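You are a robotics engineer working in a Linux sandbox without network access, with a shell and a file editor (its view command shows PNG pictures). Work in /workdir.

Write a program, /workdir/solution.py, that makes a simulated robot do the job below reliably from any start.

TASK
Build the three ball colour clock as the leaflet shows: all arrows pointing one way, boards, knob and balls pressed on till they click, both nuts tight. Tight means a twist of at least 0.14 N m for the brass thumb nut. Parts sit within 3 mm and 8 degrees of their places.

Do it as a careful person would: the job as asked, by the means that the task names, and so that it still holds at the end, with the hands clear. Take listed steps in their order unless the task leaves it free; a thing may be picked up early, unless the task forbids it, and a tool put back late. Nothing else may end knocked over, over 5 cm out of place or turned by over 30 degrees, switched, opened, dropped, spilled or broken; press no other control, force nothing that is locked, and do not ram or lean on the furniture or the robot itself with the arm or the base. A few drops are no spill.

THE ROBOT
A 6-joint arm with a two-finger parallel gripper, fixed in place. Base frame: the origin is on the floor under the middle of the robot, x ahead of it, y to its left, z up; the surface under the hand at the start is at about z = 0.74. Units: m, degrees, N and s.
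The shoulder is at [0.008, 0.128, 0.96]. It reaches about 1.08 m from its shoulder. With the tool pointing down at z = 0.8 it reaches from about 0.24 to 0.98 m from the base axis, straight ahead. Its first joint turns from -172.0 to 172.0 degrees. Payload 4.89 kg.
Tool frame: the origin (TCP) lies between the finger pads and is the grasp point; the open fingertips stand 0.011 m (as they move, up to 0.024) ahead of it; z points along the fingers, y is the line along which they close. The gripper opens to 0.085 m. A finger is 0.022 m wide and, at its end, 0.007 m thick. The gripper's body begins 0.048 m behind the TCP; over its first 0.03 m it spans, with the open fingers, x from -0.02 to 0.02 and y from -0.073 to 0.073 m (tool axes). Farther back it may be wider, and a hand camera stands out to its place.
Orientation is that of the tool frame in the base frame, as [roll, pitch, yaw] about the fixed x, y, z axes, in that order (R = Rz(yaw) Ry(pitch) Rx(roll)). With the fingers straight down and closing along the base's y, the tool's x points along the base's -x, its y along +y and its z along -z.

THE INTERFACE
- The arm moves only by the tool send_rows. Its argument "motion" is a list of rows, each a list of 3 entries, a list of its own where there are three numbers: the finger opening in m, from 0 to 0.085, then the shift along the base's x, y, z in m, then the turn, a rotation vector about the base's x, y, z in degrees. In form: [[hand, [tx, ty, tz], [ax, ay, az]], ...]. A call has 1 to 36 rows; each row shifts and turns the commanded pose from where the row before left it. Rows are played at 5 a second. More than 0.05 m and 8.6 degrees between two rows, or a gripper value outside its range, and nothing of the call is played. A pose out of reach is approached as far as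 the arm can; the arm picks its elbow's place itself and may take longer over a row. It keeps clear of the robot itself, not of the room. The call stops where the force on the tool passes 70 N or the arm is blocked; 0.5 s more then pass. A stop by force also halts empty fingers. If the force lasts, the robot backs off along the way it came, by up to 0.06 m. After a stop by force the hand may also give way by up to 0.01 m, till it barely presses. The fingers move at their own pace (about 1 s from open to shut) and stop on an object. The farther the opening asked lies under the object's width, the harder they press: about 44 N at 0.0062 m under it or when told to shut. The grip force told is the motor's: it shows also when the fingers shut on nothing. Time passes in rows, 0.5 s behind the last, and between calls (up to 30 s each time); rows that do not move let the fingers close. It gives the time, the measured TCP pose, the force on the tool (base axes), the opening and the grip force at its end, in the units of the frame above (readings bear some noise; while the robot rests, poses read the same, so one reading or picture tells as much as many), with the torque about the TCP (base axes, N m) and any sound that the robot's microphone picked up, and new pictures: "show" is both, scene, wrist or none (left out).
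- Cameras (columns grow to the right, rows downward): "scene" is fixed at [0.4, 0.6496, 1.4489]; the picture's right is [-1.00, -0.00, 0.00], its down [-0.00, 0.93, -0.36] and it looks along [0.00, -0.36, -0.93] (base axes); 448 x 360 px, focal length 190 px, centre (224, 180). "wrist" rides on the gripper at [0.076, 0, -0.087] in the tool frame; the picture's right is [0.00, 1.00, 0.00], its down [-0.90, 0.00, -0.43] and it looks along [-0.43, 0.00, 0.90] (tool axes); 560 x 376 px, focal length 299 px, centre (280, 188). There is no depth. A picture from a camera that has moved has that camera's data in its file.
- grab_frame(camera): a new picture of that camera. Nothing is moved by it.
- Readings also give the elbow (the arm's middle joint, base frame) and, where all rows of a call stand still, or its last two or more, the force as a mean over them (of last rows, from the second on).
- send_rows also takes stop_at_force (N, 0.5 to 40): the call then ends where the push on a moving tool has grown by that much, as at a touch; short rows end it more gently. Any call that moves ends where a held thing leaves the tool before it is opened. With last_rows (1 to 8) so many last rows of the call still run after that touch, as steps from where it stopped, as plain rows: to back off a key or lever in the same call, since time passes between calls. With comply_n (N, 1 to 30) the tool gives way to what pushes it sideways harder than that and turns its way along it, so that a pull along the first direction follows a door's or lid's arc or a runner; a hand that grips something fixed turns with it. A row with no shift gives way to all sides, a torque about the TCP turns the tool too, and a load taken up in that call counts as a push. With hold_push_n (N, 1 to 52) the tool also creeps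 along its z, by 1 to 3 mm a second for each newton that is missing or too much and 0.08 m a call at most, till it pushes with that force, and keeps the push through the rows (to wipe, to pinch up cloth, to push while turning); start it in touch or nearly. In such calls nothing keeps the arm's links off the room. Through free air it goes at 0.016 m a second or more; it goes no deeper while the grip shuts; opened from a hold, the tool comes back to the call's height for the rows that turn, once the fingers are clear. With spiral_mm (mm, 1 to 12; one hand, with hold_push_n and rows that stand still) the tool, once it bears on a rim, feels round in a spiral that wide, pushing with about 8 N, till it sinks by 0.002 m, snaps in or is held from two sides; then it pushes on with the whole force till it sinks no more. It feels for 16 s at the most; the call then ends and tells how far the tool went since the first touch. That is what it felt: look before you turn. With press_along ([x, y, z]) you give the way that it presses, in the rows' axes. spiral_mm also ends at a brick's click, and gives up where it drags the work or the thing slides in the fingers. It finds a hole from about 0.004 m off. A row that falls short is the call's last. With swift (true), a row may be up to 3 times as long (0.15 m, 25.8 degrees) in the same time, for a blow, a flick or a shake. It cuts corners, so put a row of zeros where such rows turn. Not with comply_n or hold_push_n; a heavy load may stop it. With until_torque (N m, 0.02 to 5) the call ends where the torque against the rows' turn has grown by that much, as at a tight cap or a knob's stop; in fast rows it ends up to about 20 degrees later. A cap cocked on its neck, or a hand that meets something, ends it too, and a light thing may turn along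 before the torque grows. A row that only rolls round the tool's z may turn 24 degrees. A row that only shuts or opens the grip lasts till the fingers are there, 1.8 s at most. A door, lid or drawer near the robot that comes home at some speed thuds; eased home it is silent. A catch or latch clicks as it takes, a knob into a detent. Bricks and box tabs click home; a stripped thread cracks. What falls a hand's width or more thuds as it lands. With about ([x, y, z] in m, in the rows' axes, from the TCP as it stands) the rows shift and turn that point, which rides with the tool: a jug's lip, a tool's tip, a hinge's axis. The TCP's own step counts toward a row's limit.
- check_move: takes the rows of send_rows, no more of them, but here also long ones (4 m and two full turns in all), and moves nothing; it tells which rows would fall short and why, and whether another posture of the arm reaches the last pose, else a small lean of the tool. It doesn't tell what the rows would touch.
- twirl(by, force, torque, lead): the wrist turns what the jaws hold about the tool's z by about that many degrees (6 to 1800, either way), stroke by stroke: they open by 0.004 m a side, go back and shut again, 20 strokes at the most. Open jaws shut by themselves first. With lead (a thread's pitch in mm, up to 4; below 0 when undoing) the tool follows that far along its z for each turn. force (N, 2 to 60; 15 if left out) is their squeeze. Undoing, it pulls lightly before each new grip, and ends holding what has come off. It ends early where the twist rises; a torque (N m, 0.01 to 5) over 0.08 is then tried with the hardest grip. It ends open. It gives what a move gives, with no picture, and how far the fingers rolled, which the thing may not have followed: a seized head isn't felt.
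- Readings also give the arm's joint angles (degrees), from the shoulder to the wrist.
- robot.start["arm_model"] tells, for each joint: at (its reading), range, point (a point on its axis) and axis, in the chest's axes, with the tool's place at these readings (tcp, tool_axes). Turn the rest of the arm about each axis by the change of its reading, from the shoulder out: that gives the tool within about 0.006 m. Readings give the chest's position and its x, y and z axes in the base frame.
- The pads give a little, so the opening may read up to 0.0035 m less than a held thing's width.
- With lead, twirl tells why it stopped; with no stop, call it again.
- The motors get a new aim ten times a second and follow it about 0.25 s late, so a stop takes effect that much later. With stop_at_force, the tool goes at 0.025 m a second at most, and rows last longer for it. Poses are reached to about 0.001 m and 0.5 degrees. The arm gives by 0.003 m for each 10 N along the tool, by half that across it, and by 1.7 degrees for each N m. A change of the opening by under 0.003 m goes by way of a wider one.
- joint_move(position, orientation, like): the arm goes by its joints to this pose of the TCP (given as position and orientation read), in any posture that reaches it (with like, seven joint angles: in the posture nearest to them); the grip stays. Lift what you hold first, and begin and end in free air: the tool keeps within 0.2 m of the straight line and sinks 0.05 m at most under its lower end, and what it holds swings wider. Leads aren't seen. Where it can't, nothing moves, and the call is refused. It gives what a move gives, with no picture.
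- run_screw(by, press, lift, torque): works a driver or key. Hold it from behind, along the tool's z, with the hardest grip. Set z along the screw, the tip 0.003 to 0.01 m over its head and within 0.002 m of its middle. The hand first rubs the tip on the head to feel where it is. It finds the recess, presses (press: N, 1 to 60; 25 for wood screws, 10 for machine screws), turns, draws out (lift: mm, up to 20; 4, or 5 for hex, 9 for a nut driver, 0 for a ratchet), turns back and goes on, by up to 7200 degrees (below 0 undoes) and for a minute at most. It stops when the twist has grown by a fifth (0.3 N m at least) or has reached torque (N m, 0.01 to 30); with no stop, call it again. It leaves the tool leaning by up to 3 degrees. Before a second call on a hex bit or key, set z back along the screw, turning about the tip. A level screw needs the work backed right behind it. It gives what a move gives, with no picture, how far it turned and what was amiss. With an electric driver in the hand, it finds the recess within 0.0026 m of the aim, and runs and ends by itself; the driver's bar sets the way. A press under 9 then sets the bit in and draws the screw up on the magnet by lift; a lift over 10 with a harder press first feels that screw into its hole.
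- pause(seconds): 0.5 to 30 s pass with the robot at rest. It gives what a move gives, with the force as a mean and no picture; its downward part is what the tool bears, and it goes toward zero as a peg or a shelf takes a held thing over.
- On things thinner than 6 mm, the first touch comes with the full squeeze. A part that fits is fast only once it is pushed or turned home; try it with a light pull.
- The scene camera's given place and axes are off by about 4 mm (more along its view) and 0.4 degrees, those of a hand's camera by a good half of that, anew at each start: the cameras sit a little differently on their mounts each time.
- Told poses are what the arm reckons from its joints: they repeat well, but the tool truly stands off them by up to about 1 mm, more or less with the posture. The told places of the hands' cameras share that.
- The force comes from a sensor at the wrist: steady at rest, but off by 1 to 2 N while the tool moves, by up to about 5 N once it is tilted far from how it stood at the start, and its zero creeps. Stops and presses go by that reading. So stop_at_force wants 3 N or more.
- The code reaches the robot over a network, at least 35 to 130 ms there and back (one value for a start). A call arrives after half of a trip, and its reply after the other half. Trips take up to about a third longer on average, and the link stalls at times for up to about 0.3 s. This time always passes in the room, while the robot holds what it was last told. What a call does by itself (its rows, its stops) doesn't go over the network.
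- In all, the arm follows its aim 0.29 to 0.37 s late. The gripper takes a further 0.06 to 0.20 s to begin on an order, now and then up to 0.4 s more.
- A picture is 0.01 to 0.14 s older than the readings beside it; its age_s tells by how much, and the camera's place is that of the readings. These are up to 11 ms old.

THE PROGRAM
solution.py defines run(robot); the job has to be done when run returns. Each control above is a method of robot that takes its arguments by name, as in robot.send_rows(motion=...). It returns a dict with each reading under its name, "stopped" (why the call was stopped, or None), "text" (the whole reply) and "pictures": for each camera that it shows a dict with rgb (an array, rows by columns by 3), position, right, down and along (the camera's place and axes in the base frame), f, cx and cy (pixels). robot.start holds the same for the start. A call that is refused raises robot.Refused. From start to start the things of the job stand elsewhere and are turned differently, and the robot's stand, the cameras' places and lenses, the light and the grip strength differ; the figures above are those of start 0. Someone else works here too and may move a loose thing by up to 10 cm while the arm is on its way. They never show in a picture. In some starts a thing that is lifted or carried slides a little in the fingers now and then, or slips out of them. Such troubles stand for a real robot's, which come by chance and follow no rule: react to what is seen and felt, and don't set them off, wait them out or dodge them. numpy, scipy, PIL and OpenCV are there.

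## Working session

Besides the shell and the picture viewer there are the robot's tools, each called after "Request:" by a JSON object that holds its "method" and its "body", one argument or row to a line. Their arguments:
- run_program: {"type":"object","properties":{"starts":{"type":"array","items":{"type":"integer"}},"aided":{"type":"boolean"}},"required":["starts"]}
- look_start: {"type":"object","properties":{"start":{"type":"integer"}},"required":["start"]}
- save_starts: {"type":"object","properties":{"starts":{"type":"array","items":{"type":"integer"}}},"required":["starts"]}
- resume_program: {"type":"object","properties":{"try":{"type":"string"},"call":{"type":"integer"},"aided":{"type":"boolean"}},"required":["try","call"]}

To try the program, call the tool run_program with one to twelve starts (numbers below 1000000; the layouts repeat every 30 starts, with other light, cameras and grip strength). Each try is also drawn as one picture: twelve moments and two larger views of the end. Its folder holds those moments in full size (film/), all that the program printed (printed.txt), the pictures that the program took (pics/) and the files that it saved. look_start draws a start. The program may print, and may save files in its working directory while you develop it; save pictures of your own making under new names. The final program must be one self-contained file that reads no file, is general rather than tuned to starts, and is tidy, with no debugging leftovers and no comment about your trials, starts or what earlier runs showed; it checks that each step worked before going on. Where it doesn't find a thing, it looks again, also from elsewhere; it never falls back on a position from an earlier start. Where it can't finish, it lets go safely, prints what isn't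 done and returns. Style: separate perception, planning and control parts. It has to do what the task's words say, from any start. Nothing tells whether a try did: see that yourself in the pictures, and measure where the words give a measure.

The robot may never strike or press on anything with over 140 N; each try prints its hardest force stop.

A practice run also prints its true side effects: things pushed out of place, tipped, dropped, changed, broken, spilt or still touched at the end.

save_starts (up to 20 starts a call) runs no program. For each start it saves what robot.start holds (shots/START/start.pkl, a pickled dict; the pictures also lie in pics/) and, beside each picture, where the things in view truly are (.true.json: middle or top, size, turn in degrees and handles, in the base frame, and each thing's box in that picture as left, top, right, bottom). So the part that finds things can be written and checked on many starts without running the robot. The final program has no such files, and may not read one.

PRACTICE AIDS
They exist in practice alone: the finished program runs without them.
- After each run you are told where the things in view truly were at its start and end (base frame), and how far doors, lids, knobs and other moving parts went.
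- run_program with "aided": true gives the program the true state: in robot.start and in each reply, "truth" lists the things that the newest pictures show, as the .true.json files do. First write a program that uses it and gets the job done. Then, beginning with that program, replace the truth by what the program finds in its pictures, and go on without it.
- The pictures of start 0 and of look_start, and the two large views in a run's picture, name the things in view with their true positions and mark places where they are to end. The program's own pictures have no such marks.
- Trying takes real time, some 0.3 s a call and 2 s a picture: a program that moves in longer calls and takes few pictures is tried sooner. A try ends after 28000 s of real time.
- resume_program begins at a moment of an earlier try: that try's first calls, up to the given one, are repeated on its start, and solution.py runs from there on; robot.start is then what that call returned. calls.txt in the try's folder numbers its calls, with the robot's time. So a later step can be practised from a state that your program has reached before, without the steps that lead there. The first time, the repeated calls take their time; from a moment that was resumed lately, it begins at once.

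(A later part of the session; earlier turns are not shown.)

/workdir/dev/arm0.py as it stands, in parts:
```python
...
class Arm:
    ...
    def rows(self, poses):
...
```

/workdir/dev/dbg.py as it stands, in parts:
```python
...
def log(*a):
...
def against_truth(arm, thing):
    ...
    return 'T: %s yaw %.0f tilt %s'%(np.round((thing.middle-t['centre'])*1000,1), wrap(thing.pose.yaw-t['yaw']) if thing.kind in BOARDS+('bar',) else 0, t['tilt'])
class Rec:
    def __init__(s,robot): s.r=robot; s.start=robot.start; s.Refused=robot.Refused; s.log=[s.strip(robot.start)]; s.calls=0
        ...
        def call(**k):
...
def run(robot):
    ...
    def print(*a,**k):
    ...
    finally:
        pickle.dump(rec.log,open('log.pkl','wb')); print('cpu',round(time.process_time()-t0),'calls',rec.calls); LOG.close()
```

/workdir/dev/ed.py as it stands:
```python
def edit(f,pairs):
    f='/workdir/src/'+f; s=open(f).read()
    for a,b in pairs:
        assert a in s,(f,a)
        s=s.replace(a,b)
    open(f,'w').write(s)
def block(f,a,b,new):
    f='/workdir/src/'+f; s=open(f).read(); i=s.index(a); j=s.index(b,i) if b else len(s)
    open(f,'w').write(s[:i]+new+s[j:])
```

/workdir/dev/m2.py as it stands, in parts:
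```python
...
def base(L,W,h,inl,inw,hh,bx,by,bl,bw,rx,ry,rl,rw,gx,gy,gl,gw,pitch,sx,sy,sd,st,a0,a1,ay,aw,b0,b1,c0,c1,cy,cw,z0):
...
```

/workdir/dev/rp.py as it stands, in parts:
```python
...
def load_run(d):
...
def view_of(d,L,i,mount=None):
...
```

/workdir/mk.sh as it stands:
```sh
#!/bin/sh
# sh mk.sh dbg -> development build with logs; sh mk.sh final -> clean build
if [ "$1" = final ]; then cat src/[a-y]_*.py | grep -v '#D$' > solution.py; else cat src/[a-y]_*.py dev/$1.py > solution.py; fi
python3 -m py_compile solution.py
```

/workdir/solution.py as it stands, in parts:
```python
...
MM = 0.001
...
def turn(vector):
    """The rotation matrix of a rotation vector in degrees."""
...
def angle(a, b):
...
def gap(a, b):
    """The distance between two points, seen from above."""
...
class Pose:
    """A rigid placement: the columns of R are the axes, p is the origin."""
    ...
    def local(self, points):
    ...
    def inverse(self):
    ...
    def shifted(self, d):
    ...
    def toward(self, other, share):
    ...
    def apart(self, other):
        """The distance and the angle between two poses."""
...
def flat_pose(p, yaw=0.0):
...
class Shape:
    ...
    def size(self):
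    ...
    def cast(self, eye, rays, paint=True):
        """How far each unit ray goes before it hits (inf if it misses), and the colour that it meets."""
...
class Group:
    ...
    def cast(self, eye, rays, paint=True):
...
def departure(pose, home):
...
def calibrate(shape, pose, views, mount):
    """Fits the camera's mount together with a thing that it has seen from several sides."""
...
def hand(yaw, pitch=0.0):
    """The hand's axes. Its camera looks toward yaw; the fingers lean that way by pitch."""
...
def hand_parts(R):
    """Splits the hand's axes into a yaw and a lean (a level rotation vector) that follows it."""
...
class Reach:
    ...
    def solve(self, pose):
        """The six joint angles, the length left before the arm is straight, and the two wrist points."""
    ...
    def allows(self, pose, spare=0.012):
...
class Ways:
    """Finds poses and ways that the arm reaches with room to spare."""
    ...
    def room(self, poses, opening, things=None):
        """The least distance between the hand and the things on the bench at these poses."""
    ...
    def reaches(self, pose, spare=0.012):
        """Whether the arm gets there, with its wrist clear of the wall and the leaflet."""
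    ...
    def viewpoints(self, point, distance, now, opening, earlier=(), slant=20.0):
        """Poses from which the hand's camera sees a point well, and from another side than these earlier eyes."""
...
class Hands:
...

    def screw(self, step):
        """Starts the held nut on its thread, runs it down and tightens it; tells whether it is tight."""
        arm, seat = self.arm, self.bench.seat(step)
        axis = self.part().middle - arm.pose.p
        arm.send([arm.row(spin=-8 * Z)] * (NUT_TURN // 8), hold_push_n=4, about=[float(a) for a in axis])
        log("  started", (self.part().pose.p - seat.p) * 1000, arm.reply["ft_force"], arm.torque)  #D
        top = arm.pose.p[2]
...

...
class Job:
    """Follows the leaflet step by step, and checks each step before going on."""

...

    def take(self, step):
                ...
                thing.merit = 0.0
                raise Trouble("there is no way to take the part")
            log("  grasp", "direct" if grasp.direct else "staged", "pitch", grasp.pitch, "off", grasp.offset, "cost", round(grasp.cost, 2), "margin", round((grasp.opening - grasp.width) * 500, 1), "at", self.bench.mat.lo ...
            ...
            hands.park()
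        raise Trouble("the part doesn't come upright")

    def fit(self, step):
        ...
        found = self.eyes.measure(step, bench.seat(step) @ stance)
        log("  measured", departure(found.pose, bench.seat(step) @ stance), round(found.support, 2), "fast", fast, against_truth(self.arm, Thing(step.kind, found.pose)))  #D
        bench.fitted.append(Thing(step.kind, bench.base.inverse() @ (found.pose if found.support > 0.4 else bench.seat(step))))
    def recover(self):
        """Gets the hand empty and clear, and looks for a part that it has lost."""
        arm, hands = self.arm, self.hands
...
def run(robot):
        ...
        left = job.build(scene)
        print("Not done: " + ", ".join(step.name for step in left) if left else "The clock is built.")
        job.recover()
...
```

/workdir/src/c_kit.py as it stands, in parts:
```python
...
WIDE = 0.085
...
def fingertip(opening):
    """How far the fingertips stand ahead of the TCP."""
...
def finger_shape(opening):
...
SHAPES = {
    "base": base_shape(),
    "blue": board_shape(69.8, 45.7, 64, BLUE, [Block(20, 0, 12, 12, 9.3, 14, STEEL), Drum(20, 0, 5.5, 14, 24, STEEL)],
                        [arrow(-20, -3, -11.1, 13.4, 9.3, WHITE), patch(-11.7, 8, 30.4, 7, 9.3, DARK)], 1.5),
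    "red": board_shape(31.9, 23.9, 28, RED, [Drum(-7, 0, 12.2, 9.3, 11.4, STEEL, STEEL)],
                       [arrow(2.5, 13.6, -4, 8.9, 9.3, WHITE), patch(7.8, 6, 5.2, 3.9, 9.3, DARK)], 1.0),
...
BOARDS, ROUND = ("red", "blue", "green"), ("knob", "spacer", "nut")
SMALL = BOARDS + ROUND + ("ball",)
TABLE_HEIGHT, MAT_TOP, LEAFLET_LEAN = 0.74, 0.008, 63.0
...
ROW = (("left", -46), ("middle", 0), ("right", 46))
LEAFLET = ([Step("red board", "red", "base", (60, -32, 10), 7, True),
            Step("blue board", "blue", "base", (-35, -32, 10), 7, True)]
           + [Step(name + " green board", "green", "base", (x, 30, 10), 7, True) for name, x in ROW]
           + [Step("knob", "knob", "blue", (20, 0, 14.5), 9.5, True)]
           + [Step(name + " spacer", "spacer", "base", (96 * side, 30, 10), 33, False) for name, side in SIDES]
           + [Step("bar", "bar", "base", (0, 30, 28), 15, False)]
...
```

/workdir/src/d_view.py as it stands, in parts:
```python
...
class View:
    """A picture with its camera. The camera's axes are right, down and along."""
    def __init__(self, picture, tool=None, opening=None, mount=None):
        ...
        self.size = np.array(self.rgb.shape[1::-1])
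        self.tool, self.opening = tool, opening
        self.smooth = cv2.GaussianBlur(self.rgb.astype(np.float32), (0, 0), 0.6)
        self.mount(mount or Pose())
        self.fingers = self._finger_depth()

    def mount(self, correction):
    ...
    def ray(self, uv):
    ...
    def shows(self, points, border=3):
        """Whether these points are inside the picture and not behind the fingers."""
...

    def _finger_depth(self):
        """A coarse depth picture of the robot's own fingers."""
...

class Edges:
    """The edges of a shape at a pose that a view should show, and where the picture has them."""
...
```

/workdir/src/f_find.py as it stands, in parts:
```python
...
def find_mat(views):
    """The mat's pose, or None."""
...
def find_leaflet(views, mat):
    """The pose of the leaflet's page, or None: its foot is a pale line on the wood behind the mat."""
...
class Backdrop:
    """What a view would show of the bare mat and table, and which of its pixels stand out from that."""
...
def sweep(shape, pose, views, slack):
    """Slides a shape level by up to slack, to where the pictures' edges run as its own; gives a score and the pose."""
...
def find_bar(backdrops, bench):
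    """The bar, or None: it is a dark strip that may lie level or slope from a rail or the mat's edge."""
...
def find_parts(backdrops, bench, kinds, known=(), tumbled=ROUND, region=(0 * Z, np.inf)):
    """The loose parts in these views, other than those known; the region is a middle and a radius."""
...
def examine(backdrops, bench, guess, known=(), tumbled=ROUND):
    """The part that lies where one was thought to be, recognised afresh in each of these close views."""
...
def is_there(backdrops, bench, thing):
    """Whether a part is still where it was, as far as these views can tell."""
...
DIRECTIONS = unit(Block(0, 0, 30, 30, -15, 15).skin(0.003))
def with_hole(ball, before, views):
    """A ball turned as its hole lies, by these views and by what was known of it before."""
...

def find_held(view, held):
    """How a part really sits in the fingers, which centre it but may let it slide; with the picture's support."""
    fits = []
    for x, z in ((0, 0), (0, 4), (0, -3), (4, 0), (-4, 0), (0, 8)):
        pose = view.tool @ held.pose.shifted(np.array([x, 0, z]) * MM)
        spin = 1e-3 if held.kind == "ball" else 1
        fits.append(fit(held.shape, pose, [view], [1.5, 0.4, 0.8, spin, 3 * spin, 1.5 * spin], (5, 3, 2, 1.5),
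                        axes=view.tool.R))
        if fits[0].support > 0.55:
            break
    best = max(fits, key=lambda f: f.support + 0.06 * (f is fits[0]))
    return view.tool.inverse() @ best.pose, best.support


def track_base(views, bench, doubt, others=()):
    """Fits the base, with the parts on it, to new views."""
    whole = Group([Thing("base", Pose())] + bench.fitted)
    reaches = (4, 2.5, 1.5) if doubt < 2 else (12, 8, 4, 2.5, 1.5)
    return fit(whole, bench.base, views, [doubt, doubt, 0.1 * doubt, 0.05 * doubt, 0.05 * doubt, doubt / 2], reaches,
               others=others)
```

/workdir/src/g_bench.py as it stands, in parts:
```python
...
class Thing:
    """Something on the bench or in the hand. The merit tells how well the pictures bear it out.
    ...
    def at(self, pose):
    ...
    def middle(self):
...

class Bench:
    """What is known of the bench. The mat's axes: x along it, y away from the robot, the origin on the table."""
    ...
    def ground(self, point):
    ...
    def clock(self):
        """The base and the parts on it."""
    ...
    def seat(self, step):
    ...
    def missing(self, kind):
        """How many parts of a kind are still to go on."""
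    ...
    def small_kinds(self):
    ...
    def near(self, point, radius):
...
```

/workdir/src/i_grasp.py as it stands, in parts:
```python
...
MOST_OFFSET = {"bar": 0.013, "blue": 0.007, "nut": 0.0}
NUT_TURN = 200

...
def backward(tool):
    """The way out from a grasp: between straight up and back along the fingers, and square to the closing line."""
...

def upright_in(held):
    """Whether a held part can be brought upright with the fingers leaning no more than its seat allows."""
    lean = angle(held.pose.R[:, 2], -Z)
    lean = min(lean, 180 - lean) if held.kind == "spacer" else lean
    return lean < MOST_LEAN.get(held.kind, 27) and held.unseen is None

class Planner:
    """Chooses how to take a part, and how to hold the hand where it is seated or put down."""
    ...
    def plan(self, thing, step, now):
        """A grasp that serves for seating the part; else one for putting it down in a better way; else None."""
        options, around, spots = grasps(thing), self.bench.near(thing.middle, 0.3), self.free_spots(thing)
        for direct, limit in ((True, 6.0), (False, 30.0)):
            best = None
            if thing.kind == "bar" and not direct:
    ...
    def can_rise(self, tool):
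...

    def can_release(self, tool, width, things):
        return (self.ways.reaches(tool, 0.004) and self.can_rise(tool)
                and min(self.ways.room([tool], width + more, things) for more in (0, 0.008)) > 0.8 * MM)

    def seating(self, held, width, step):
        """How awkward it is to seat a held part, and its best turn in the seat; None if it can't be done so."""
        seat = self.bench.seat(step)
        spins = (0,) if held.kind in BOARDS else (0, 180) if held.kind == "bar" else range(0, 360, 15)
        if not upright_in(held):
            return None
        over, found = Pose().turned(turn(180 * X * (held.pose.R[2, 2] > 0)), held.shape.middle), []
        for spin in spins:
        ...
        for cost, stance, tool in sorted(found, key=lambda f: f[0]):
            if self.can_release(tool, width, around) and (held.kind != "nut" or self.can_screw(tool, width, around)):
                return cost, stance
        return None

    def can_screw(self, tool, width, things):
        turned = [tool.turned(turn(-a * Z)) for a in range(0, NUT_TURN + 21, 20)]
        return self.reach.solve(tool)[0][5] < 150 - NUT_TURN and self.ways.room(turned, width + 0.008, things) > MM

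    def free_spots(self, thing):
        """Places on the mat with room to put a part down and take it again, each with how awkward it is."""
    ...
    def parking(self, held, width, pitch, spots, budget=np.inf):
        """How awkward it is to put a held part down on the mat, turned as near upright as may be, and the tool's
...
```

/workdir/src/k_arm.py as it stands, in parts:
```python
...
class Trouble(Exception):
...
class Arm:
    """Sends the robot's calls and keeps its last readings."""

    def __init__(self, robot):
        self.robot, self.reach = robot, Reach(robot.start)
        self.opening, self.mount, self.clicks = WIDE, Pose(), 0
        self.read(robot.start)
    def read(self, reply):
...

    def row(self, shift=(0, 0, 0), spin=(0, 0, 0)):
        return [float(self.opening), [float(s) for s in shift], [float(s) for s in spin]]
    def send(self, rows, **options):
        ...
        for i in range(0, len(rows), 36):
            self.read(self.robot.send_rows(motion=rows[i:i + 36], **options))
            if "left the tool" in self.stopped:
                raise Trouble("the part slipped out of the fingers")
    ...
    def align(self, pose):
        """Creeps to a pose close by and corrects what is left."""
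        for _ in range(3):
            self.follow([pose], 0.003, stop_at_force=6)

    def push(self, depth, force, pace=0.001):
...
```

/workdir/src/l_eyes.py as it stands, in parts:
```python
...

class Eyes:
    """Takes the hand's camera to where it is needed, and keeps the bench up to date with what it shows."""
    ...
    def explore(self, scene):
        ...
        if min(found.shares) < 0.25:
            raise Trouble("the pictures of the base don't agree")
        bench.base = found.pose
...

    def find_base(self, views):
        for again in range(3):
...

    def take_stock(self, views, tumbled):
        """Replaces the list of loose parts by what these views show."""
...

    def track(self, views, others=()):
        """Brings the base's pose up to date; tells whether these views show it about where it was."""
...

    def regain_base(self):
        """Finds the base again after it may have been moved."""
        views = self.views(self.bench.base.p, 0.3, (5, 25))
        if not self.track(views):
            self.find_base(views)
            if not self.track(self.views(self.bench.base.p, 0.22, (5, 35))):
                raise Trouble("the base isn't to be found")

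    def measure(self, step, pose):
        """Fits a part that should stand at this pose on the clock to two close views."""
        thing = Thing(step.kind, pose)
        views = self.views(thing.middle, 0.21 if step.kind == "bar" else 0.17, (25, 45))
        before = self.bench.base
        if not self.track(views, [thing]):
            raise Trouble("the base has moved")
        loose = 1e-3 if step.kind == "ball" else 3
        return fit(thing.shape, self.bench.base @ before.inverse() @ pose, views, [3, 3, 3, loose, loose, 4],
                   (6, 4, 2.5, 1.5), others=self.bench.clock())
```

```bash
cd /workdir/dev; cp -r ../src ../dev/src_020; python3 - <<'E'
from ed import *
edit('c_kit.py',[('(60, -32, 10), 7, True','(60, -32, 10), 8, True'),('(-35, -32, 10), 7, True','(-35, -32, 10), 8, True'),('(x, 30, 10), 7, True','(x, 30, 10), 8, True')])
block('d_view.py','    def _finger_depth(self):','class Edges:','''    def cover(self, shape, pose):
        """Adds something that rides on the hand to the coarse depth picture of the fingers."""
        u, v = np.meshgrid(np.arange(1.5, self.size[0], 4), np.arange(1.5, self.size[1], 4))
        rays = self.ray(np.stack([u, v], -1).reshape(-1, 2)) @ pose.R
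        depth, _ = shape.cast(pose.local(self.eye), rays, False)
        self.fingers = np.minimum(self.fingers, ndimage.minimum_filter(depth.reshape(u.shape), 3))


''')
edit('d_view.py',[('''        self.fingers = self._finger_depth()
''','''        self.fingers = np.full((self.size[::-1] + 2) // 4, np.inf)
        if tool is not None:
            self.cover(finger_shape(opening), tool)
'''),('self.tool, self.opening = tool, opening','self.tool = tool')])
block('f_find.py','def find_held(view, held):','def track_base','''def find_held(view, held):
    """How a part really sits in the fingers, which centre it but may let it slide; with the picture's support."""
    fits, spin = [], 1e-3 if held.kind == "ball" else 1
    slides = [(0, 0, 0), (0, 4, 0), (0, -3, 0), (4, 0, 0), (-4, 0, 0), (0, 8, 0)]
    for x, z, roll in slides + [(0, 2, roll) for roll in (-10, 10, -22, 22) if held.kind != "ball"]:
        pose = held.pose.turned(turn(roll * Y), held.middle).shifted(np.array([x, 0, z]) * MM)
        found = fit(held.shape, view.tool @ pose, [view], [1.5, 0.4, 0.8, spin, 3 * spin, 1.5 * spin], (5, 3, 2, 1.5),
                    axes=view.tool.R)
        fits.append((found.support - (0.12 if roll else 0.06 if x or z else 0.0), found))
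        if fits[0][0] > 0.55:
            break
    best = max(fits, key=lambda f: f[0])[1]
    return view.tool.inverse() @ best.pose, best.support


def find_seated(views, bench, thing, entry):
    """Fits a part that should be on its seat, but may stand as high over it as where it enters."""
    loose, fits = 1e-3 if thing.kind == "ball" else 3, []
    for height in np.arange(0, entry + 0.002, 0.004):
        fits.append(fit(thing.shape, thing.pose.shifted(height * Z), views, [3, 3, 3, loose, loose, 4],
                        (6, 4, 2.5, 1.5), others=bench.clock()))
        if fits[0].support > 0.6:
            break
    best = max(fits, key=lambda f: f.support + 0.06 * (f is fits[0]))
    return Thing(thing.kind, best.pose, merit=best.support)


''')
edit('i_grasp.py',[('''    def can_release(self, tool, width, things):
        return (self.ways.reaches(tool, 0.004) and self.can_rise(tool)
                and min(self.ways.room([tool], width + more, things) for more in (0, 0.008)) > 0.8 * MM)

    def seating(self, held, width, step):
''','''    def can_release(self, tool, width, things, margin=0.8 * MM):
        return (self.ways.reaches(tool, 0.004) and self.can_rise(tool)
                and min(self.ways.room([tool], width + more, things) for more in (0, 0.008)) > margin)

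    def seating(self, held, width, step, margin=0.8 * MM):
'''),('''            if self.can_release(tool, width, around) and (held.kind != "nut" or self.can_screw(tool, width, around)):
                return cost, stance
''','''            if self.can_release(tool, width, around, margin) and (held.kind != "nut" or self.can_screw(tool)):
                return cost, stance
'''),('''    def can_screw(self, tool, width, things):
        turned = [tool.turned(turn(-a * Z)) for a in range(0, NUT_TURN + 21, 20)]
        return self.reach.solve(tool)[0][5] < 150 - NUT_TURN and self.ways.room(turned, width + 0.008, things) > MM
''','''    def can_screw(self, tool):
        return self.reach.solve(tool)[0][5] < MOST_ROLL - NUT_TURN
'''),('NUT_TURN = 200','NUT_TURN, MOST_ROLL = 200, 150'),
('''        """A grasp that serves for seating the part; else one for putting it down in a better way; else None."""
''','''        """A grasp that serves for the step, if there is one; else one for putting the part down in a better way."""
'''),('''        for direct, limit in ((True, 6.0), (False, 30.0)):
''','''        for direct, limit in ((True, 6.0 if step else 0.0), (False, 30.0)):
'''),
('''def upright_in(held):
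    """Whether a held part can be brought upright with the fingers leaning no more than its seat allows."""
''','''def upright_in(held, more=0.0):
    """Whether a held part can be brought upright with the fingers leaning no more than its seat allows."""
'''),('MOST_LEAN.get(held.kind, 27) and','MOST_LEAN.get(held.kind, 27) + more and'),
('''        if not upright_in(held):
            return None
        over''','''        if not upright_in(held, 4):
            return None
        over''')])
edit('k_arm.py',[('''    """Sends the robot's calls and keeps its last readings."""''','''    """Sends the robot's calls and keeps its last readings. held is the part in the fingers, in the tool's axes."""'''),
('self.opening, self.mount, self.clicks = WIDE, Pose(), 0','self.opening, self.mount, self.clicks, self.held = WIDE, Pose(), 0, None'),
('''    def row(self''','''    def call(self, control, **arguments):
        try:
            self.read(getattr(self.robot, control)(**arguments))
        except self.robot.Refused as refusal:
            raise Trouble("the robot refused a call: %s" % refusal) from refusal

    def part(self):
        """The held part, where it is now."""
        return self.held.at(self.pose @ self.held.pose)

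    def row(self'''),
('self.read(self.robot.send_rows(motion=rows[i:i + 36], **options))','self.call("send_rows", motion=rows[i:i + 36], **options)'),
('''        """Creeps to a pose close by and corrects what is left."""
        for _ in range(3):
            self.follow([pose], 0.003, stop_at_force=6)
''','''        """Creeps to a pose close by. A small miss is half chance, so only half of it is made good."""
        self.follow([pose], 0.003, stop_at_force=6)
        self.follow([self.pose.toward(pose, 0.5 if self.pose.apart(pose)[0] < 0.0013 else 1)], 0.003, stop_at_force=6)
''')])
block('l_eyes.py','class Eyes:','    def find_base(self','''def find_bench(arm, scene):
    """The bench, from the scene's picture; if that won't do, the hand's camera looks round from where it is."""
    views = [scene]
    for swing in (0, 60, -120, 0):
        mat = find_mat(views)
        if mat:
            return Bench(mat)
        arm.follow([arm.pose.turned(turn(swing * Z)).shifted(0.03 * Z)])
        views.append(arm.look())
    raise Trouble("the mat isn't to be found")


class Eyes:
    """Takes the hand's camera to where it is needed, and keeps the bench up to date with what it shows.

    tumbled holds the kinds of parts that are also looked for on their sides and backs.
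    """

    def __init__(self, arm, ways):
        self.arm, self.ways, self.bench = arm, ways, ways.bench
        self.rounds = itertools.cycle(ROUNDS)
        self.tumbled = ROUND

    def view(self, point, distance, slant, earlier=()):
        """A picture of a point, from another side than these earlier views."""
        arm = self.arm
        poses = self.ways.viewpoints(point, distance, arm.pose, arm.opening, [v.eye for v in earlier], slant)
        for pose in itertools.islice(poses, 10):
            route = self.ways.route(arm.pose, pose, arm.opening, arm.held)
            if route:
                arm.follow(route)
                view = arm.look()
                if arm.held:
                    view.cover(arm.held.shape, arm.part().pose)
                return view
        raise Trouble("there is no place to look from")

    def views(self, point, distance, slants):
        found = []
        for slant in slants:
            found.append(self.view(point, distance, slant, found))
        return found

    def tour(self):
        """Pictures of the whole bench; each tour takes them from other places than the last."""
        return [self.view(self.bench.mat([x, y, 0]), 0.36, 10) for x, y in next(self.rounds)]

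    def explore(self, scene):
        """Finds the leaflet and the base, calibrates the camera on the base, and finds the parts."""
        bench = self.bench
        views = [self.view(bench.mat([0, 0.1, 0]), 0.45, 20)]
        bench.leaflet = find_leaflet(views + [scene], bench.mat)
        self.find_base(views)
        close = self.views(bench.base([0, 0, 0.01]), 0.2, (5, 38, 38, 38, 38))
        found, mount = calibrate(SHAPES["base"], bench.base, close, Pose())
        log("calib", found.pose.p * 1000, found.pose.yaw, found.pose.tilt, np.round(found.shares, 2), mount.p * 1000)  #D
        if min(found.shares) < 0.25:
            raise Trouble("the pictures of the base don't agree")
        bench.base, self.arm.mount = found.pose, mount
        views[0].mount(mount)
        views += self.tour()
        bench.mat = find_mat(views) or bench.mat
        step = bench.base.p[2] - bench.table - MAT_TOP
        bench.mat = bench.mat.shifted(step * Z * (abs(step) > 0.0025 and bench.base.tilt < 1))
        bench.leaflet = find_leaflet(views, bench.mat) or bench.leaflet
        self.take_stock(views)

''')
block('l_eyes.py','    def take_stock(self','    def track(self','''    def take_stock(self, views):
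        """Replaces the list of loose parts by what these views show."""
        bench = self.bench
        backdrops = [Backdrop(view, bench) for view in views]
        bar = list(filter(None, [bench.missing("bar") and find_bar(backdrops, bench)]))
        bench.loose = bar + find_parts(backdrops, bench, bench.small_kinds(), bar, self.tumbled)
        log("stock", [(t.kind, round(float(t.merit), 2), round(t.pose.tilt)) for t in bench.loose])  #D

    def search(self, point):
        """Looks round a place for parts that have come to lie there."""
        bench = self.bench
        backdrops = [Backdrop(view, bench) for view in self.views(point, 0.3, (5, 25))]
        bench.loose = [t for t in bench.loose if gap(t.middle, point) > 0.12 or is_there(backdrops, bench, t)]
        if bench.missing("bar") and not any(thing.kind == "bar" for thing in bench.loose):
            bench.loose += filter(None, [find_bar(backdrops, bench)])
        bench.loose += find_parts(backdrops, bench, bench.small_kinds(), bench.loose, self.tumbled, (point, 0.16))
        log("search", [(t.kind, round(float(t.merit), 2), round(t.pose.tilt)) for t in bench.loose])  #D

    def inspect(self, guess):
        """Looks closely at a part and its neighbours; gives it as it really lies, or None if it has gone."""
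        bench, backdrops, found = self.bench, [], guess
        others = [t for t in bench.loose if t is not guess]
        for slant in (40, 40, 40, 10) if guess.kind == "ball" else (15, 35, 35, 25):
            view = self.view(found.middle, 0.21 if guess.kind == "bar" else 0.175, slant, [b.view for b in backdrops])
            backdrops = backdrops[-2:] + [Backdrop(view, bench)]
            if len(backdrops) >= (3 if found.kind == "ball" else 2):
                found = examine(backdrops, bench, found, others, self.tumbled)
                log("  inspect", guess.kind, "->", found.kind, round(found.merit, 2), "tilt", round(found.pose.tilt), against_truth(self.arm, found))  #D
                if not 0.2 < found.merit < 0.55:
                    break
        if found.kind == "ball":
            found = with_hole(found, guess, [b.view for b in backdrops])
        there = found.merit > 0.36
        others = [t for t in others if not there or gap(t.middle, found.middle) > 0.008]
        bench.loose = [t for t in others if gap(t.middle, found.middle) > 0.08 or is_there(backdrops, bench, t)]
        bench.loose += [found] if there else []
        bench.loose += find_parts(backdrops, bench, bench.small_kinds(), bench.loose, self.tumbled, (found.middle, 0.08))
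        return found if there else None

    def find(self, kind):
        """A loose part of this kind, freshly seen from close by."""
        checked = []
        for tours in range(3):
            if tours:
                self.tumbled = SMALL if tours == 2 else self.tumbled
                self.take_stock(self.tour())
            for _ in range(10):
                suspects = [t for t in self.bench.suspects(kind) if t not in checked]
                if not suspects:
                    break
                found = self.inspect(suspects[0])
                checked.append(found)
                if found and found.kind == kind:
                    return found
                if not found and suspects[0].kind == kind:
                    self.search(suspects[0].middle)
        raise Trouble("no %s is to be found" % kind)

''')
block('l_eyes.py','    def regain_base(self',None,'''    def regain_base(self):
        """Finds the base again after it may have been moved."""
        views = self.views(self.bench.base.p, 0.3, (5, 25))
        if not self.track(views):
            self.find_base(views)
            if not self.track(self.views(self.bench.base.p, 0.22, (5, 35))):
                raise Trouble("the base isn't to be found")

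    def measure(self, step, stance):
        """A part that should be on its seat, as two close views show it."""
        for _ in range(2):
            thing = Thing(step.kind, self.bench.seat(step) @ stance)
            views = self.views(thing.middle, 0.21 if step.kind == "bar" else 0.17, (25, 45))
            if self.track(views, [thing]):
                break
            self.regain_base()
        return find_seated(views, self.bench, thing.at(self.bench.seat(step) @ stance), step.entry)


''')
E
cat > ../src/m_hands.py <<'E'
# ======================================================================== control: handling parts

TOUCH = 5.0
PRESSES = (11, 18, 28)
TWISTS = (0.21, 0.21, 0.19, 0.175, 0.175, 0.16)


class Hands:
    """Takes, carries, seats and tightens parts. grasp is the way in which the last part was taken."""

    def __init__(self, arm, eyes, planner):
        self.arm, self.eyes, self.planner = arm, eyes, planner
        self.ways, self.bench, self.grasp = planner.ways, planner.bench, None

    def go(self, pose):
        arm = self.arm
        route = self.ways.route(arm.pose, pose, arm.width, arm.held)
        if not route:
            raise Trouble("there is no way to get there")
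        arm.follow(route, 0.03 if arm.held else 0.04)

    def pick(self, thing, grasp):
        """Takes a part, after a last look at it, and lifts it clear."""
        arm, back = self.arm, backward(grasp.tool)
        arm.set_fingers(grasp.opening)
        self.go(grasp.tool.shifted(0.04 * back))
        last = fit(thing.shape, thing.pose, [arm.look()], [1.5, 1.5, 0.2, 0.2, 0.2, 1.5], (3, 2, 1.5))
        log("  last look", departure(last.pose, thing.pose), round(last.support, 2), last.count)  #D
        if last.count > 25 and last.support < 0.3:
            raise Trouble("the part is no longer there")
        tool = last.pose @ grasp.held.pose.inverse() if last.count > 25 and last.support > 0.45 else grasp.tool
        arm.align(tool.shifted(0.03 * back))
        arm.follow([tool.shifted(0.008 * back)], 0.003, stop_at_force=6)
        arm.follow([tool], 0.0015, stop_at_force=6)
        short = arm.pose.local(tool.p) * [1, 0, 1]
        arm.set_fingers(0.0)
        self.grasp = grasp
        log("  gripped", round(arm.width * 1000, 1), round(grasp.width * 1000, 1), arm.reply["finger_force"], arm.reply["ft_force"], short * 1000)  #D
        if not -0.0065 < arm.width - grasp.width < 0.0025:
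            self.release()
            raise Trouble("the fingers didn't close on the part")
        arm.held = grasp.held.at(grasp.held.pose.shifted(short))
        self.bench.loose.remove(thing)
        arm.follow([arm.pose.shifted(0.012 * Z)], 0.004)
        arm.rise(0.035 * back)
        self.check_hold()

    def holds(self):
        return self.arm.held is not None and self.arm.width > self.grasp.width - 0.008

    def check_hold(self):
        """Looks how the part sits in the fingers now; gives the view."""
        arm = self.arm
        if not self.holds():
            raise Trouble("the part slipped out of the fingers")
        view = arm.look()
        pose, support = find_held(view, arm.held)
        log("  held", departure(pose, arm.held.pose), round(support, 2), reversed_support(view, arm.held.at(pose)), "w", arm.width * 1000, against_truth(arm, arm.held.at(arm.pose @ pose)))  #D
        if support > 0.35:
            arm.held = arm.held.at(pose)
        return view

    def let_go(self):
        self.arm.set_fingers(max(self.arm.width, self.grasp.width) + 0.007)
        self.arm.held = None

    def release(self):
        """Opens the fingers a little, draws them clear, and opens them wide."""
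        self.let_go()
        self.withdraw()

    def withdraw(self):
        arm = self.arm
        arm.rise(0.045 * backward(arm.pose))
        if self.ways.room([arm.pose], WIDE) < 0.005:
            arm.rise(0.03 * Z)
        arm.set_fingers(WIDE)

    def park(self):
        """Puts the held part down on the mat, as near upright as may be."""
        arm, grasp = self.arm, self.grasp
        found = self.planner.parking(arm.held, grasp.width, grasp.pitch, self.planner.free_spots(arm.held))
        if not found:
            raise Trouble("there is no room to put the part down")
        log("  park", self.bench.mat.local(found[1].p), np.round(hand_parts(found[1].R)[1]), "tilt", (found[1] @ arm.held.pose).tilt)  #D
        self.go(found[1].shifted(0.04 * Z))
        self.check_hold()
        lowest = arm.part().pose(arm.held.shape.skin)[:, 2].min() - self.bench.ground(arm.part().middle)
        if not arm.push(lowest - 0.006, TOUCH, 0.003):
            arm.push(0.009, 3.5, 0.0007)
        self.bench.loose.append(arm.part())
        self.release()

    def hover(self, step, stance, height):
        """The tool's pose with the held part this high over its seat."""
        return (self.bench.seat(step) @ stance).shifted(height * Z) @ self.arm.held.pose.inverse()

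    def height(self, step):
        """How high the held part is over its seat."""
        return self.arm.part().middle[2] - self.bench.seat(step)(self.arm.held.shape.middle)[2]

    def aim(self, step):
        """Brings the held part just over its seat, by a look at both; gives its turn in the seat."""
        arm = self.arm
        for _ in range(3):
            seating = self.planner.seating(arm.held, self.grasp.width, step, -0.5 * MM)
            if not seating:
                raise Trouble("the part can't be seated as it sits in the fingers")
            stance, before = seating[1], arm.held
            self.go(self.hover(step, stance, step.entry + 0.012))
            if not self.eyes.track([self.check_hold()], [arm.part()]):
                self.eyes.regain_base()
            elif max(np.divide(before.pose.apart(arm.held.pose), (0.003, 5))) < 1:
                arm.align(self.hover(step, stance, step.entry + 0.004))
                return stance
        raise Trouble("the part doesn't stay over its seat")

    def enter(self, step):
        """Lowers the held part till it has gone onto its host, not just on top of it; gives its turn in the seat."""
        arm, clicks = self.arm, self.arm.clicks
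        for feel in (0, 3) if step.kind == "ball" else (0, 0, 3, 5):
            stance = self.aim(step)
            arm.push(step.entry + 0.006, TOUCH)
            log("  touch", round(self.height(step) * 1000, 1), "entry", step.entry * 1000, arm.reply["ft_force"])  #D
            if feel and arm.clicks == clicks and self.height(step) > step.entry - 0.0018:
                arm.send([arm.row()] * 2, hold_push_n=8, spiral_mm=feel)
                log("  spiral", round(self.height(step) * 1000, 1), arm.text.split("\n")[-2:])  #D
            if self.holds() and (arm.clicks > clicks or self.height(step) < step.entry - 0.0018):
                return stance
            arm.rise((0.01 + max(0.0, step.entry - self.height(step))) * Z)
        if step.kind == "ball":
            arm.held.unseen = DIRECTIONS[DIRECTIONS[:, 2] < -0.2]
        raise Trouble("the part doesn't go on")

    def press(self, clicks):
        """Presses down harder and harder till there is one more click; tells whether it came."""
        for force in PRESSES:
            if self.arm.clicks == clicks:
                self.arm.push(0.008 + force * 0.0005, force)
                log("  press", force, self.arm.reply["ft_force"], self.arm.stopped[:20])  #D
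        return self.arm.clicks > clicks

    def fasten(self, step, clicks):
        """Presses or screws the held part home and lets it go; tells whether it was felt or heard to be fast."""
        if step.kind == "nut":
            fast = self.screw(step, self.height(step))
        elif step.clicks:
            fast = self.press(clicks)
        else:
            fast = True
            if self.height(step) > 0.0015:
                self.arm.push(self.height(step) + 0.005, 9)
        self.release()
        return fast

    def refasten(self, step, thing):
        """Tries again to get a part home that stands on its seat; tells whether it was felt or heard to be fast."""
        if step.kind != "nut":
            return self.thumb(thing) or not step.clicks
        height = thing.pose.p[2] - self.bench.seat(step).p[2]
        self.surround(step, height, NUT_TURN)
        self.arm.set_fingers(0.0)
        fast = self.screw(step, height)
        self.release()
        return fast

    def thumb(self, thing):
        """Presses on a part, or on the higher end of the bar, with the shut fingertips; tells whether it clicked."""
        arm, clicks = self.arm, self.arm.clicks
        end = 0.07 * np.sign(thing.pose.R[2, 0]) * (thing.kind == "bar")
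        top = thing.pose(thing.shape.middle + end * X) + Z * thing.shape.size[2] / 2
        arm.set_fingers(0.0)
        for yaw in (90, -90, 0, 180):
            over = Pose(hand(self.bench.base.yaw + yaw), top + (0.008 + fingertip(0.0)) * Z)
            if self.ways.reaches(over) and self.ways.room([over], 0.0) > 0.002:
                self.go(over)
                arm.push(0.03, TOUCH)
                self.press(clicks)
                arm.rise(0.045 * Z)
                break
        arm.set_fingers(WIDE)
        return arm.clicks > clicks

    def surround(self, step, height, sweep):
        """Sets the open fingers round a nut this high on its stud, with the wrist free to turn on by sweep."""
        arm = self.arm
        tool = Pose(hand(hand_parts(arm.pose.R)[0]), self.bench.seat(step).p + (height + self.grasp.held.pose.p[2]) * Z)
        tool = tool.turned(turn(max(0.0, arm.reach.solve(tool)[0][5] + sweep - MOST_ROLL) * Z))
        if arm.opening == WIDE:
            self.let_go()
            self.go(tool.shifted(0.02 * Z))
        arm.follow([Pose(tool.R, [*tool.p[:2], arm.pose.p[2]])])
        arm.align(tool)

    def screw(self, step, height):
        """Starts the gripped nut on its thread, runs it down and tightens it; tells whether it is tight."""
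        arm = self.arm
        if height > 0.003:
            axis = [float(a) for a in (self.bench.seat(step).p if arm.held is None else arm.part().middle) - arm.pose.p]
            arm.send([arm.row(spin=-8 * Z)] * (NUT_TURN // 8), hold_push_n=4, about=axis)
        height = arm.pose.p[2] - self.bench.seat(step).p[2] - self.grasp.held.pose.p[2]
        log("  started", height * 1000, arm.reply["ft_force"], arm.torque)  #D
        self.let_go()
        self.surround(step, height, 100)
        for _ in range(4):
            arm.call("twirl", by=1000, force=15, torque=0.12, lead=1.0)
            log("  twirl", round(arm.pose.p[2] * 1000, 1), arm.width, arm.reply["joint angles"][-1], arm.text.split("\n")[-3:])  #D
            if arm.stopped or arm.width < self.grasp.width:
                break
        return "twist" in arm.stopped and self.tighten(step)

    def tighten(self, step):
        """Turns a nut that is down with the hardest grip, till the wrist has twice felt enough twist."""
        arm, reached = self.arm, 0
        for twist in TWISTS:
            arm.set_fingers(self.grasp.width + 0.007)
            self.surround(step, 0.0, 50)
            zero = arm.torque[2]
            arm.set_fingers(0.0)
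            start = arm.pose  #D
            already = float(np.clip(zero - arm.torque[2], -0.08, 0.02))
            arm.send([arm.row(spin=-Z)] * 36, until_torque=twist - already)
            reached += "torque" in arm.stopped
            log("  tighten", twist, already, "torque" in arm.stopped, round(start.apart(arm.pose)[1], 1), arm.torque, arm.reply["finger_force"])  #D
            if reached == 2:
                break
        return reached > 0


E
cat > ../src/n_job.py <<'E'
# ======================================================================== the job

class Stuck(Exception):
    """A part is on its seat but won't come home; trying again would only do harm."""


def persevere(name, action, recover, attempts=6):
    """Tries an action, putting things right after each failure; tells whether it got through."""
    for attempt in range(attempts):
        try:
            if attempt:
                recover()
            action()
            return True
        except Stuck as stuck:
            print("%s: %s" % (name, stuck))
            break
        except Exception as trouble:
            print("%s: %s" % (name, trouble))
            if not isinstance(trouble, Trouble): import traceback; log(traceback.format_exc()[-700:])  #D
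    return False


class Job:
    """Follows the leaflet step by step, and checks each step before going on."""

    def __init__(self, arm, bench):
        self.arm, self.bench = arm, bench
        ways = Ways(bench, arm.reach)
        self.eyes, self.planner = Eyes(arm, ways), Planner(ways)
        self.hands = Hands(arm, self.eyes, self.planner)
        self.placed = None

    def make_room(self, thing):
        """Moves the nearest neighbour of a part that can't be taken."""
        thing.merit = 0.0
        beside = [t for t in self.bench.near(thing.middle, 0.05 + thing.shape.size[0] / 2) if t in self.bench.loose]
        for other in sorted(beside, key=lambda t: gap(t.middle, thing.middle))[1:]:
            other = other in self.bench.loose and self.eyes.inspect(other)
            grasp = other and self.planner.plan(other, None, self.arm.pose)
            if grasp:
                self.hands.pick(other, grasp)
                self.hands.park()
                return
        raise Trouble("there is no way to take the part")

    def take(self, step):
        """Gets a step's part into the hand as its seat needs it, turning it over on the mat if need be."""
        for _ in range(8):
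            thing = self.eyes.find(step.kind)
            grasp = self.planner.plan(thing, step, self.arm.pose)
            if grasp is None:
                log("  no grasp at", self.bench.mat.local(thing.middle))  #D
                self.make_room(thing)
                continue
            log("  grasp", "direct" if grasp.direct else "staged", "pitch", grasp.pitch, "off", grasp.offset, "cost", round(grasp.cost, 2), "margin", round((grasp.opening - grasp.width) * 500, 1), "at", self.bench.mat.local(thing.middle))  #D
            self.hands.pick(thing, grasp)
            if grasp.direct and self.planner.seating(self.arm.held, grasp.width, step, -0.5 * MM):
                return
            self.hands.park()
        raise Trouble("the part doesn't come upright")

    def confirm(self, step):
        """Looks whether the part just placed is in its place, and helps it home if need be."""
        bench, (stance, fast) = self.bench, self.placed
        for attempt in range(4):
            found = self.eyes.measure(step, stance)
            seated = Thing(step.kind, bench.seat(step) @ stance)
            aside, height, turned = misplacement(found, seated)
            log("  measured", aside * 1000, height * 1000, turned, round(found.merit, 2), "fast", fast, against_truth(self.arm, found))  #D
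            home = found.merit > 0.35 and aside < 0.0025 and abs(height) < 0.002 and turned < 7
            if fast and (home or step.clicks):
                bench.fitted.append(seated.at(bench.base.inverse() @ (found if home else seated).pose))
                self.placed = None
                return
            if found.merit < 0.35 and attempt == 0:
                continue
            if found.merit < 0.35 or aside > 0.004 or height > step.entry:
                bench.loose.append(found)
                self.eyes.tumbled, self.placed = SMALL, None
                raise Trouble("the part isn't on its seat")
            fast = self.hands.refasten(step, found)
            self.placed = stance, fast
        raise Stuck("the part doesn't come home")

    def fit(self, step):
        """Puts one part on, or goes on with the one that is already on its seat."""
        log(step.name, "t =", self.arm.reply["time"], "call", self.arm.robot.calls); keep_state(self)  #D
        if self.placed is None:
            self.take(step)
            clicks = self.arm.clicks
            stance = self.hands.enter(step)
            self.placed = stance, False
            self.placed = stance, self.hands.fasten(step, clicks) or self.arm.clicks > clicks
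        self.confirm(step)

    def recover(self):
        """Gets the hand empty and clear, and looks for a part that it has lost."""
        arm, hands = self.arm, self.hands
        if self.placed is not None:
            hands.release()
        elif hands.holds() and "left the tool" not in arm.stopped:
            arm.rise(0.015 * Z)
            hands.park()
        elif arm.held:
            lost = arm.part().middle
            hands.release()
            self.eyes.tumbled = SMALL
            self.eyes.search(np.array([*lost[:2], self.bench.ground(lost)]))
        elif arm.opening < WIDE:
            hands.withdraw()
        elif arm.stopped:
            arm.rise(0.03 * Z)

    def stand_clear(self):
        """Puts down what the hand holds, and lifts the hand away."""
        if not persevere("putting down", self.recover, lambda: None, 2) and self.arm.held:
            self.arm.push(0.15, TOUCH, 0.003)
            self.hands.release()
        self.arm.rise(0.08 * Z)

    def build(self, scene):
        if persevere("looking round", lambda: self.eyes.explore(scene), self.recover, 3):
            for step in LEAFLET:
                if not persevere(step.name, functools.partial(self.fit, step), self.recover):
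                    break
        self.stand_clear()


def run(robot):
    arm, scene, bench = Arm(robot), View(robot.start["pictures"]["scene"]), None
    try:
        bench = find_bench(arm, scene)
        Job(arm, bench).build(scene)
    except Trouble as trouble:
        print(trouble)
    left = LEAFLET[len(bench.fitted) if bench else 0:]
    print("Not done: " + ", ".join(step.name for step in left) if left else "The clock is built.")
E
python3 - <<'E'
from ed import *
edit('g_bench.py',[('''class Bench:''','''def misplacement(thing, wanted):
    """How far a part is to the side of where it is wanted, how far over it, and by how much it is turned."""
    turned = angle(thing.pose.R[:, 2], wanted.pose.R[:, 2]) if thing.kind in ROUND else thing.pose.apart(wanted.pose)[1]
    return gap(thing.middle, wanted.middle), thing.middle[2] - wanted.middle[2], turned * (thing.kind != "ball")


class Bench:''')])
s=open('dbg.py').read()
s=s.replace("class Rec:",'''def reversed_support(view, held):
    if held.kind not in BOARDS: return ''
    return 'rev %.2f'%find_held(view, held.at(held.pose @ flat_pose([0,0,0],180)))[1]
def keep_state(job):
    b=job.bench; P=lambda q: None if q is None else (q.R,q.p); T=lambda t:(t.kind,P(t.pose),t.merit,t.unseen)
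    STATES.append(dict(call=job.arm.robot.calls,mat=P(b.mat),leaflet=P(b.leaflet),base=P(b.base),mount=P(job.arm.mount),fitted=[T(t) for t in b.fitted],loose=[T(t) for t in b.loose]))
STATES=[]
class Rec:''').replace("pickle.dump(rec.log,","pickle.dump(STATES,open('states.pkl','wb')); pickle.dump(rec.log,")
open('dbg.py','w').write(s)
E
cd ..; sh mk.sh dbg; grep -n "\.opening" src/d_view.py src/f_find.py; python3 -m pyflakes solution.py 2>&1 | head
```

```text
python3.13: No module named pyflakes
```

```bash
cd /workdir/dev; python3 - <<'E'
from ed import *
edit('m_hands.py',[('''        if arm.opening == WIDE:
            self.let_go()
            self.go(''','''        away = arm.opening == WIDE
        arm.set_fingers(self.grasp.width + 0.007)
        arm.held = None
        if away:
            self.go('''),
('fast = self.screw(step, self.height(step))','fast = self.screw(step)'),
('''        height = thing.pose.p[2] - self.bench.seat(step).p[2]
        self.surround(step, height, NUT_TURN)
        self.arm.set_fingers(0.0)
        fast = self.screw(step, height)
        self.release()
        return fast
''','''        self.surround(step, thing.pose.p[2] - self.bench.seat(step).p[2], NUT_TURN)
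        self.arm.set_fingers(0.0)
        self.arm.held = self.grasp.held
        return self.fasten(step, self.arm.clicks)
'''),
('''    def screw(self, step, height):
        """Starts the gripped nut on its thread, runs it down and tightens it; tells whether it is tight."""
        arm = self.arm
        if height > 0.003:
            axis = [float(a) for a in (self.bench.seat(step).p if arm.held is None else arm.part().middle) - arm.pose.p]
''','''    def screw(self, step):
        """Starts the held nut on its thread, runs it down and tightens it; tells whether it is tight."""
        arm = self.arm
        if self.height(step) > 0.003:
            axis = [float(a) for a in arm.part().middle - arm.pose.p]
'''),
('''        height = arm.pose.p[2] - self.bench.seat(step).p[2] - self.grasp.held.pose.p[2]
        log("  started", height * 1000, arm.reply["ft_force"], arm.torque)  #D
        self.let_go()
        self.surround(step, height, 100)
''','''        log("  started", self.height(step) * 1000, arm.reply["ft_force"], arm.torque)  #D
        self.surround(step, self.height(step), 100)
'''),
('''            arm.set_fingers(self.grasp.width + 0.007)
            self.surround(step, 0.0, 50)
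''','''            self.surround(step, 0.0, 50)
'''),
('np.clip(zero - arm.torque[2], -0.08, 0.02)','np.clip(arm.torque[2] - zero, -0.08, 0.02)'),
('''    def let_go(self):
        self.arm.set_fingers(max(self.arm.width, self.grasp.width) + 0.007)
        self.arm.held = None

''',''),
('''        self.let_go()
        self.withdraw()
''','''        self.arm.set_fingers(max(self.arm.width, self.grasp.width) + 0.007)
        self.arm.held = None
        self.withdraw()
'''),
('''        if not arm.push(lowest - 0.006, TOUCH, 0.003):
            arm.push(0.009, 3.5, 0.0007)
''','''        if arm.push(lowest - 0.006, TOUCH, 0.003):
            arm.rise(0.04 * Z)
            self.eyes.search(found[1](arm.held.middle))
            raise Trouble("something lies where the part was to be put down")
        arm.push(0.009, 3.5, 0.0007)
'''),
])
edit('n_job.py',[('''        bench, (stance, fast) = self.bench, self.placed
        for attempt in range(4):
            found = self.eyes.measure(step, stance)
            seated = Thing(step.kind, bench.seat(step) @ stance)
''','''        bench, placed = self.bench, self.placed
        for attempt in range(4):
            found = self.eyes.measure(step, placed.stance)
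            seated = Thing(step.kind, bench.seat(step) @ placed.stance)
            fast = self.arm.clicks > placed.clicks if step.clicks else placed.fast
'''),('''                bench.loose.append(found)
''','''                bench.loose.append(Thing(step.kind, found.pose))
'''),('''            fast = self.hands.refasten(step, found)
            self.placed = stance, fast
''','''            placed.fast = self.hands.refasten(step, found)
'''),('''            stance = self.hands.enter(step)
            self.placed = stance, False
            self.placed = stance, self.hands.fasten(step, clicks) or self.arm.clicks > clicks
''','''            self.placed = Placing(self.hands.enter(step), clicks)
            self.placed.fast = self.hands.fasten(step, clicks)
'''),('''def persevere(''','''class Placing:
    """A part that has gone onto its seat: its turn there, the clicks heard before, and whether it felt fast."""

    def __init__(self, stance, clicks):
        self.stance, self.clicks, self.fast = stance, clicks, False


def persevere(''')])
E
cd ..; sh mk.sh dbg; cat > dev/chk.py <<'E'
import ast,builtins,sys
src=open('/workdir/solution.py').read(); t=ast.parse(src)
defs=set(dir(builtins))
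for n in ast.walk(t):
    if isinstance(n,(ast.FunctionDef,ast.ClassDef)): defs.add(n.name)
    elif isinstance(n,ast.Name) and isinstance(n.ctx,ast.Store): defs.add(n.id)
    elif isinstance(n,ast.arg): defs.add(n.arg)
    elif isinstance(n,ast.alias): defs.add((n.asname or n.name).split('.')[0])
    elif isinstance(n,ast.ExceptHandler) and n.name: defs.add(n.name)
used={n.id for n in ast.walk(t) if isinstance(n,ast.Name) and isinstance(n.ctx,ast.Load)}
attrs={n.attr for n in ast.walk(t) if isinstance(n,ast.Attribute) and isinstance(n.ctx,ast.Load)}
print('undefined',used-defs)
own={n.name for n in ast.walk(t) if isinstance(n,(ast.FunctionDef,ast.ClassDef))}
stored={n.attr for n in ast.walk(t) if isinstance(n,ast.Attribute) and isinstance(n.ctx,ast.Store)}
print('unused',sorted(x for x in (own|stored|{n.id for n in ast.walk(t) if isinstance(n,ast.Name) and isinstance(n.ctx,ast.Store)})-used-attrs if not x.startswith('__')))
sa={n.attr for n in ast.walk(t) if isinstance(n,ast.Attribute) and isinstance(n.value,(ast.Name,ast.Attribute)) and (getattr(n.value,'id',None) or n.value.attr) in ('self','arm','hands','eyes','bench','planner','ways','view','grasp','step')}
print('unknown attrs',sa-own-stored)
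print('long',[i+1 for i,l in enumerate(src.split('\n')) if len(l)>120 and not l.endswith('#D')], 'lines',src.count('\n'))
E
python3 dev/chk.py; cd dev; OMP_NUM_THREADS=1 python3 -c "
from rp import *
L=load_run('020_start6'); v=view_of('020_start6',L,116); print(v.fingers.shape, np.isfinite(v.fingers).mean()); s=View(dict(L[0]['pictures']['scene'],rgb=np.zeros((360,448,3),np.uint8))); print(s.fingers.shape)"
```

```text
undefined set()
unused ['_']
unknown attrs set()
long [763, 922, 1065, 1729, 2154, 2162, 2168, 2171, 2173, 2189] lines 2189
(94, 140) 0.15881458966565348
(90, 112)
```

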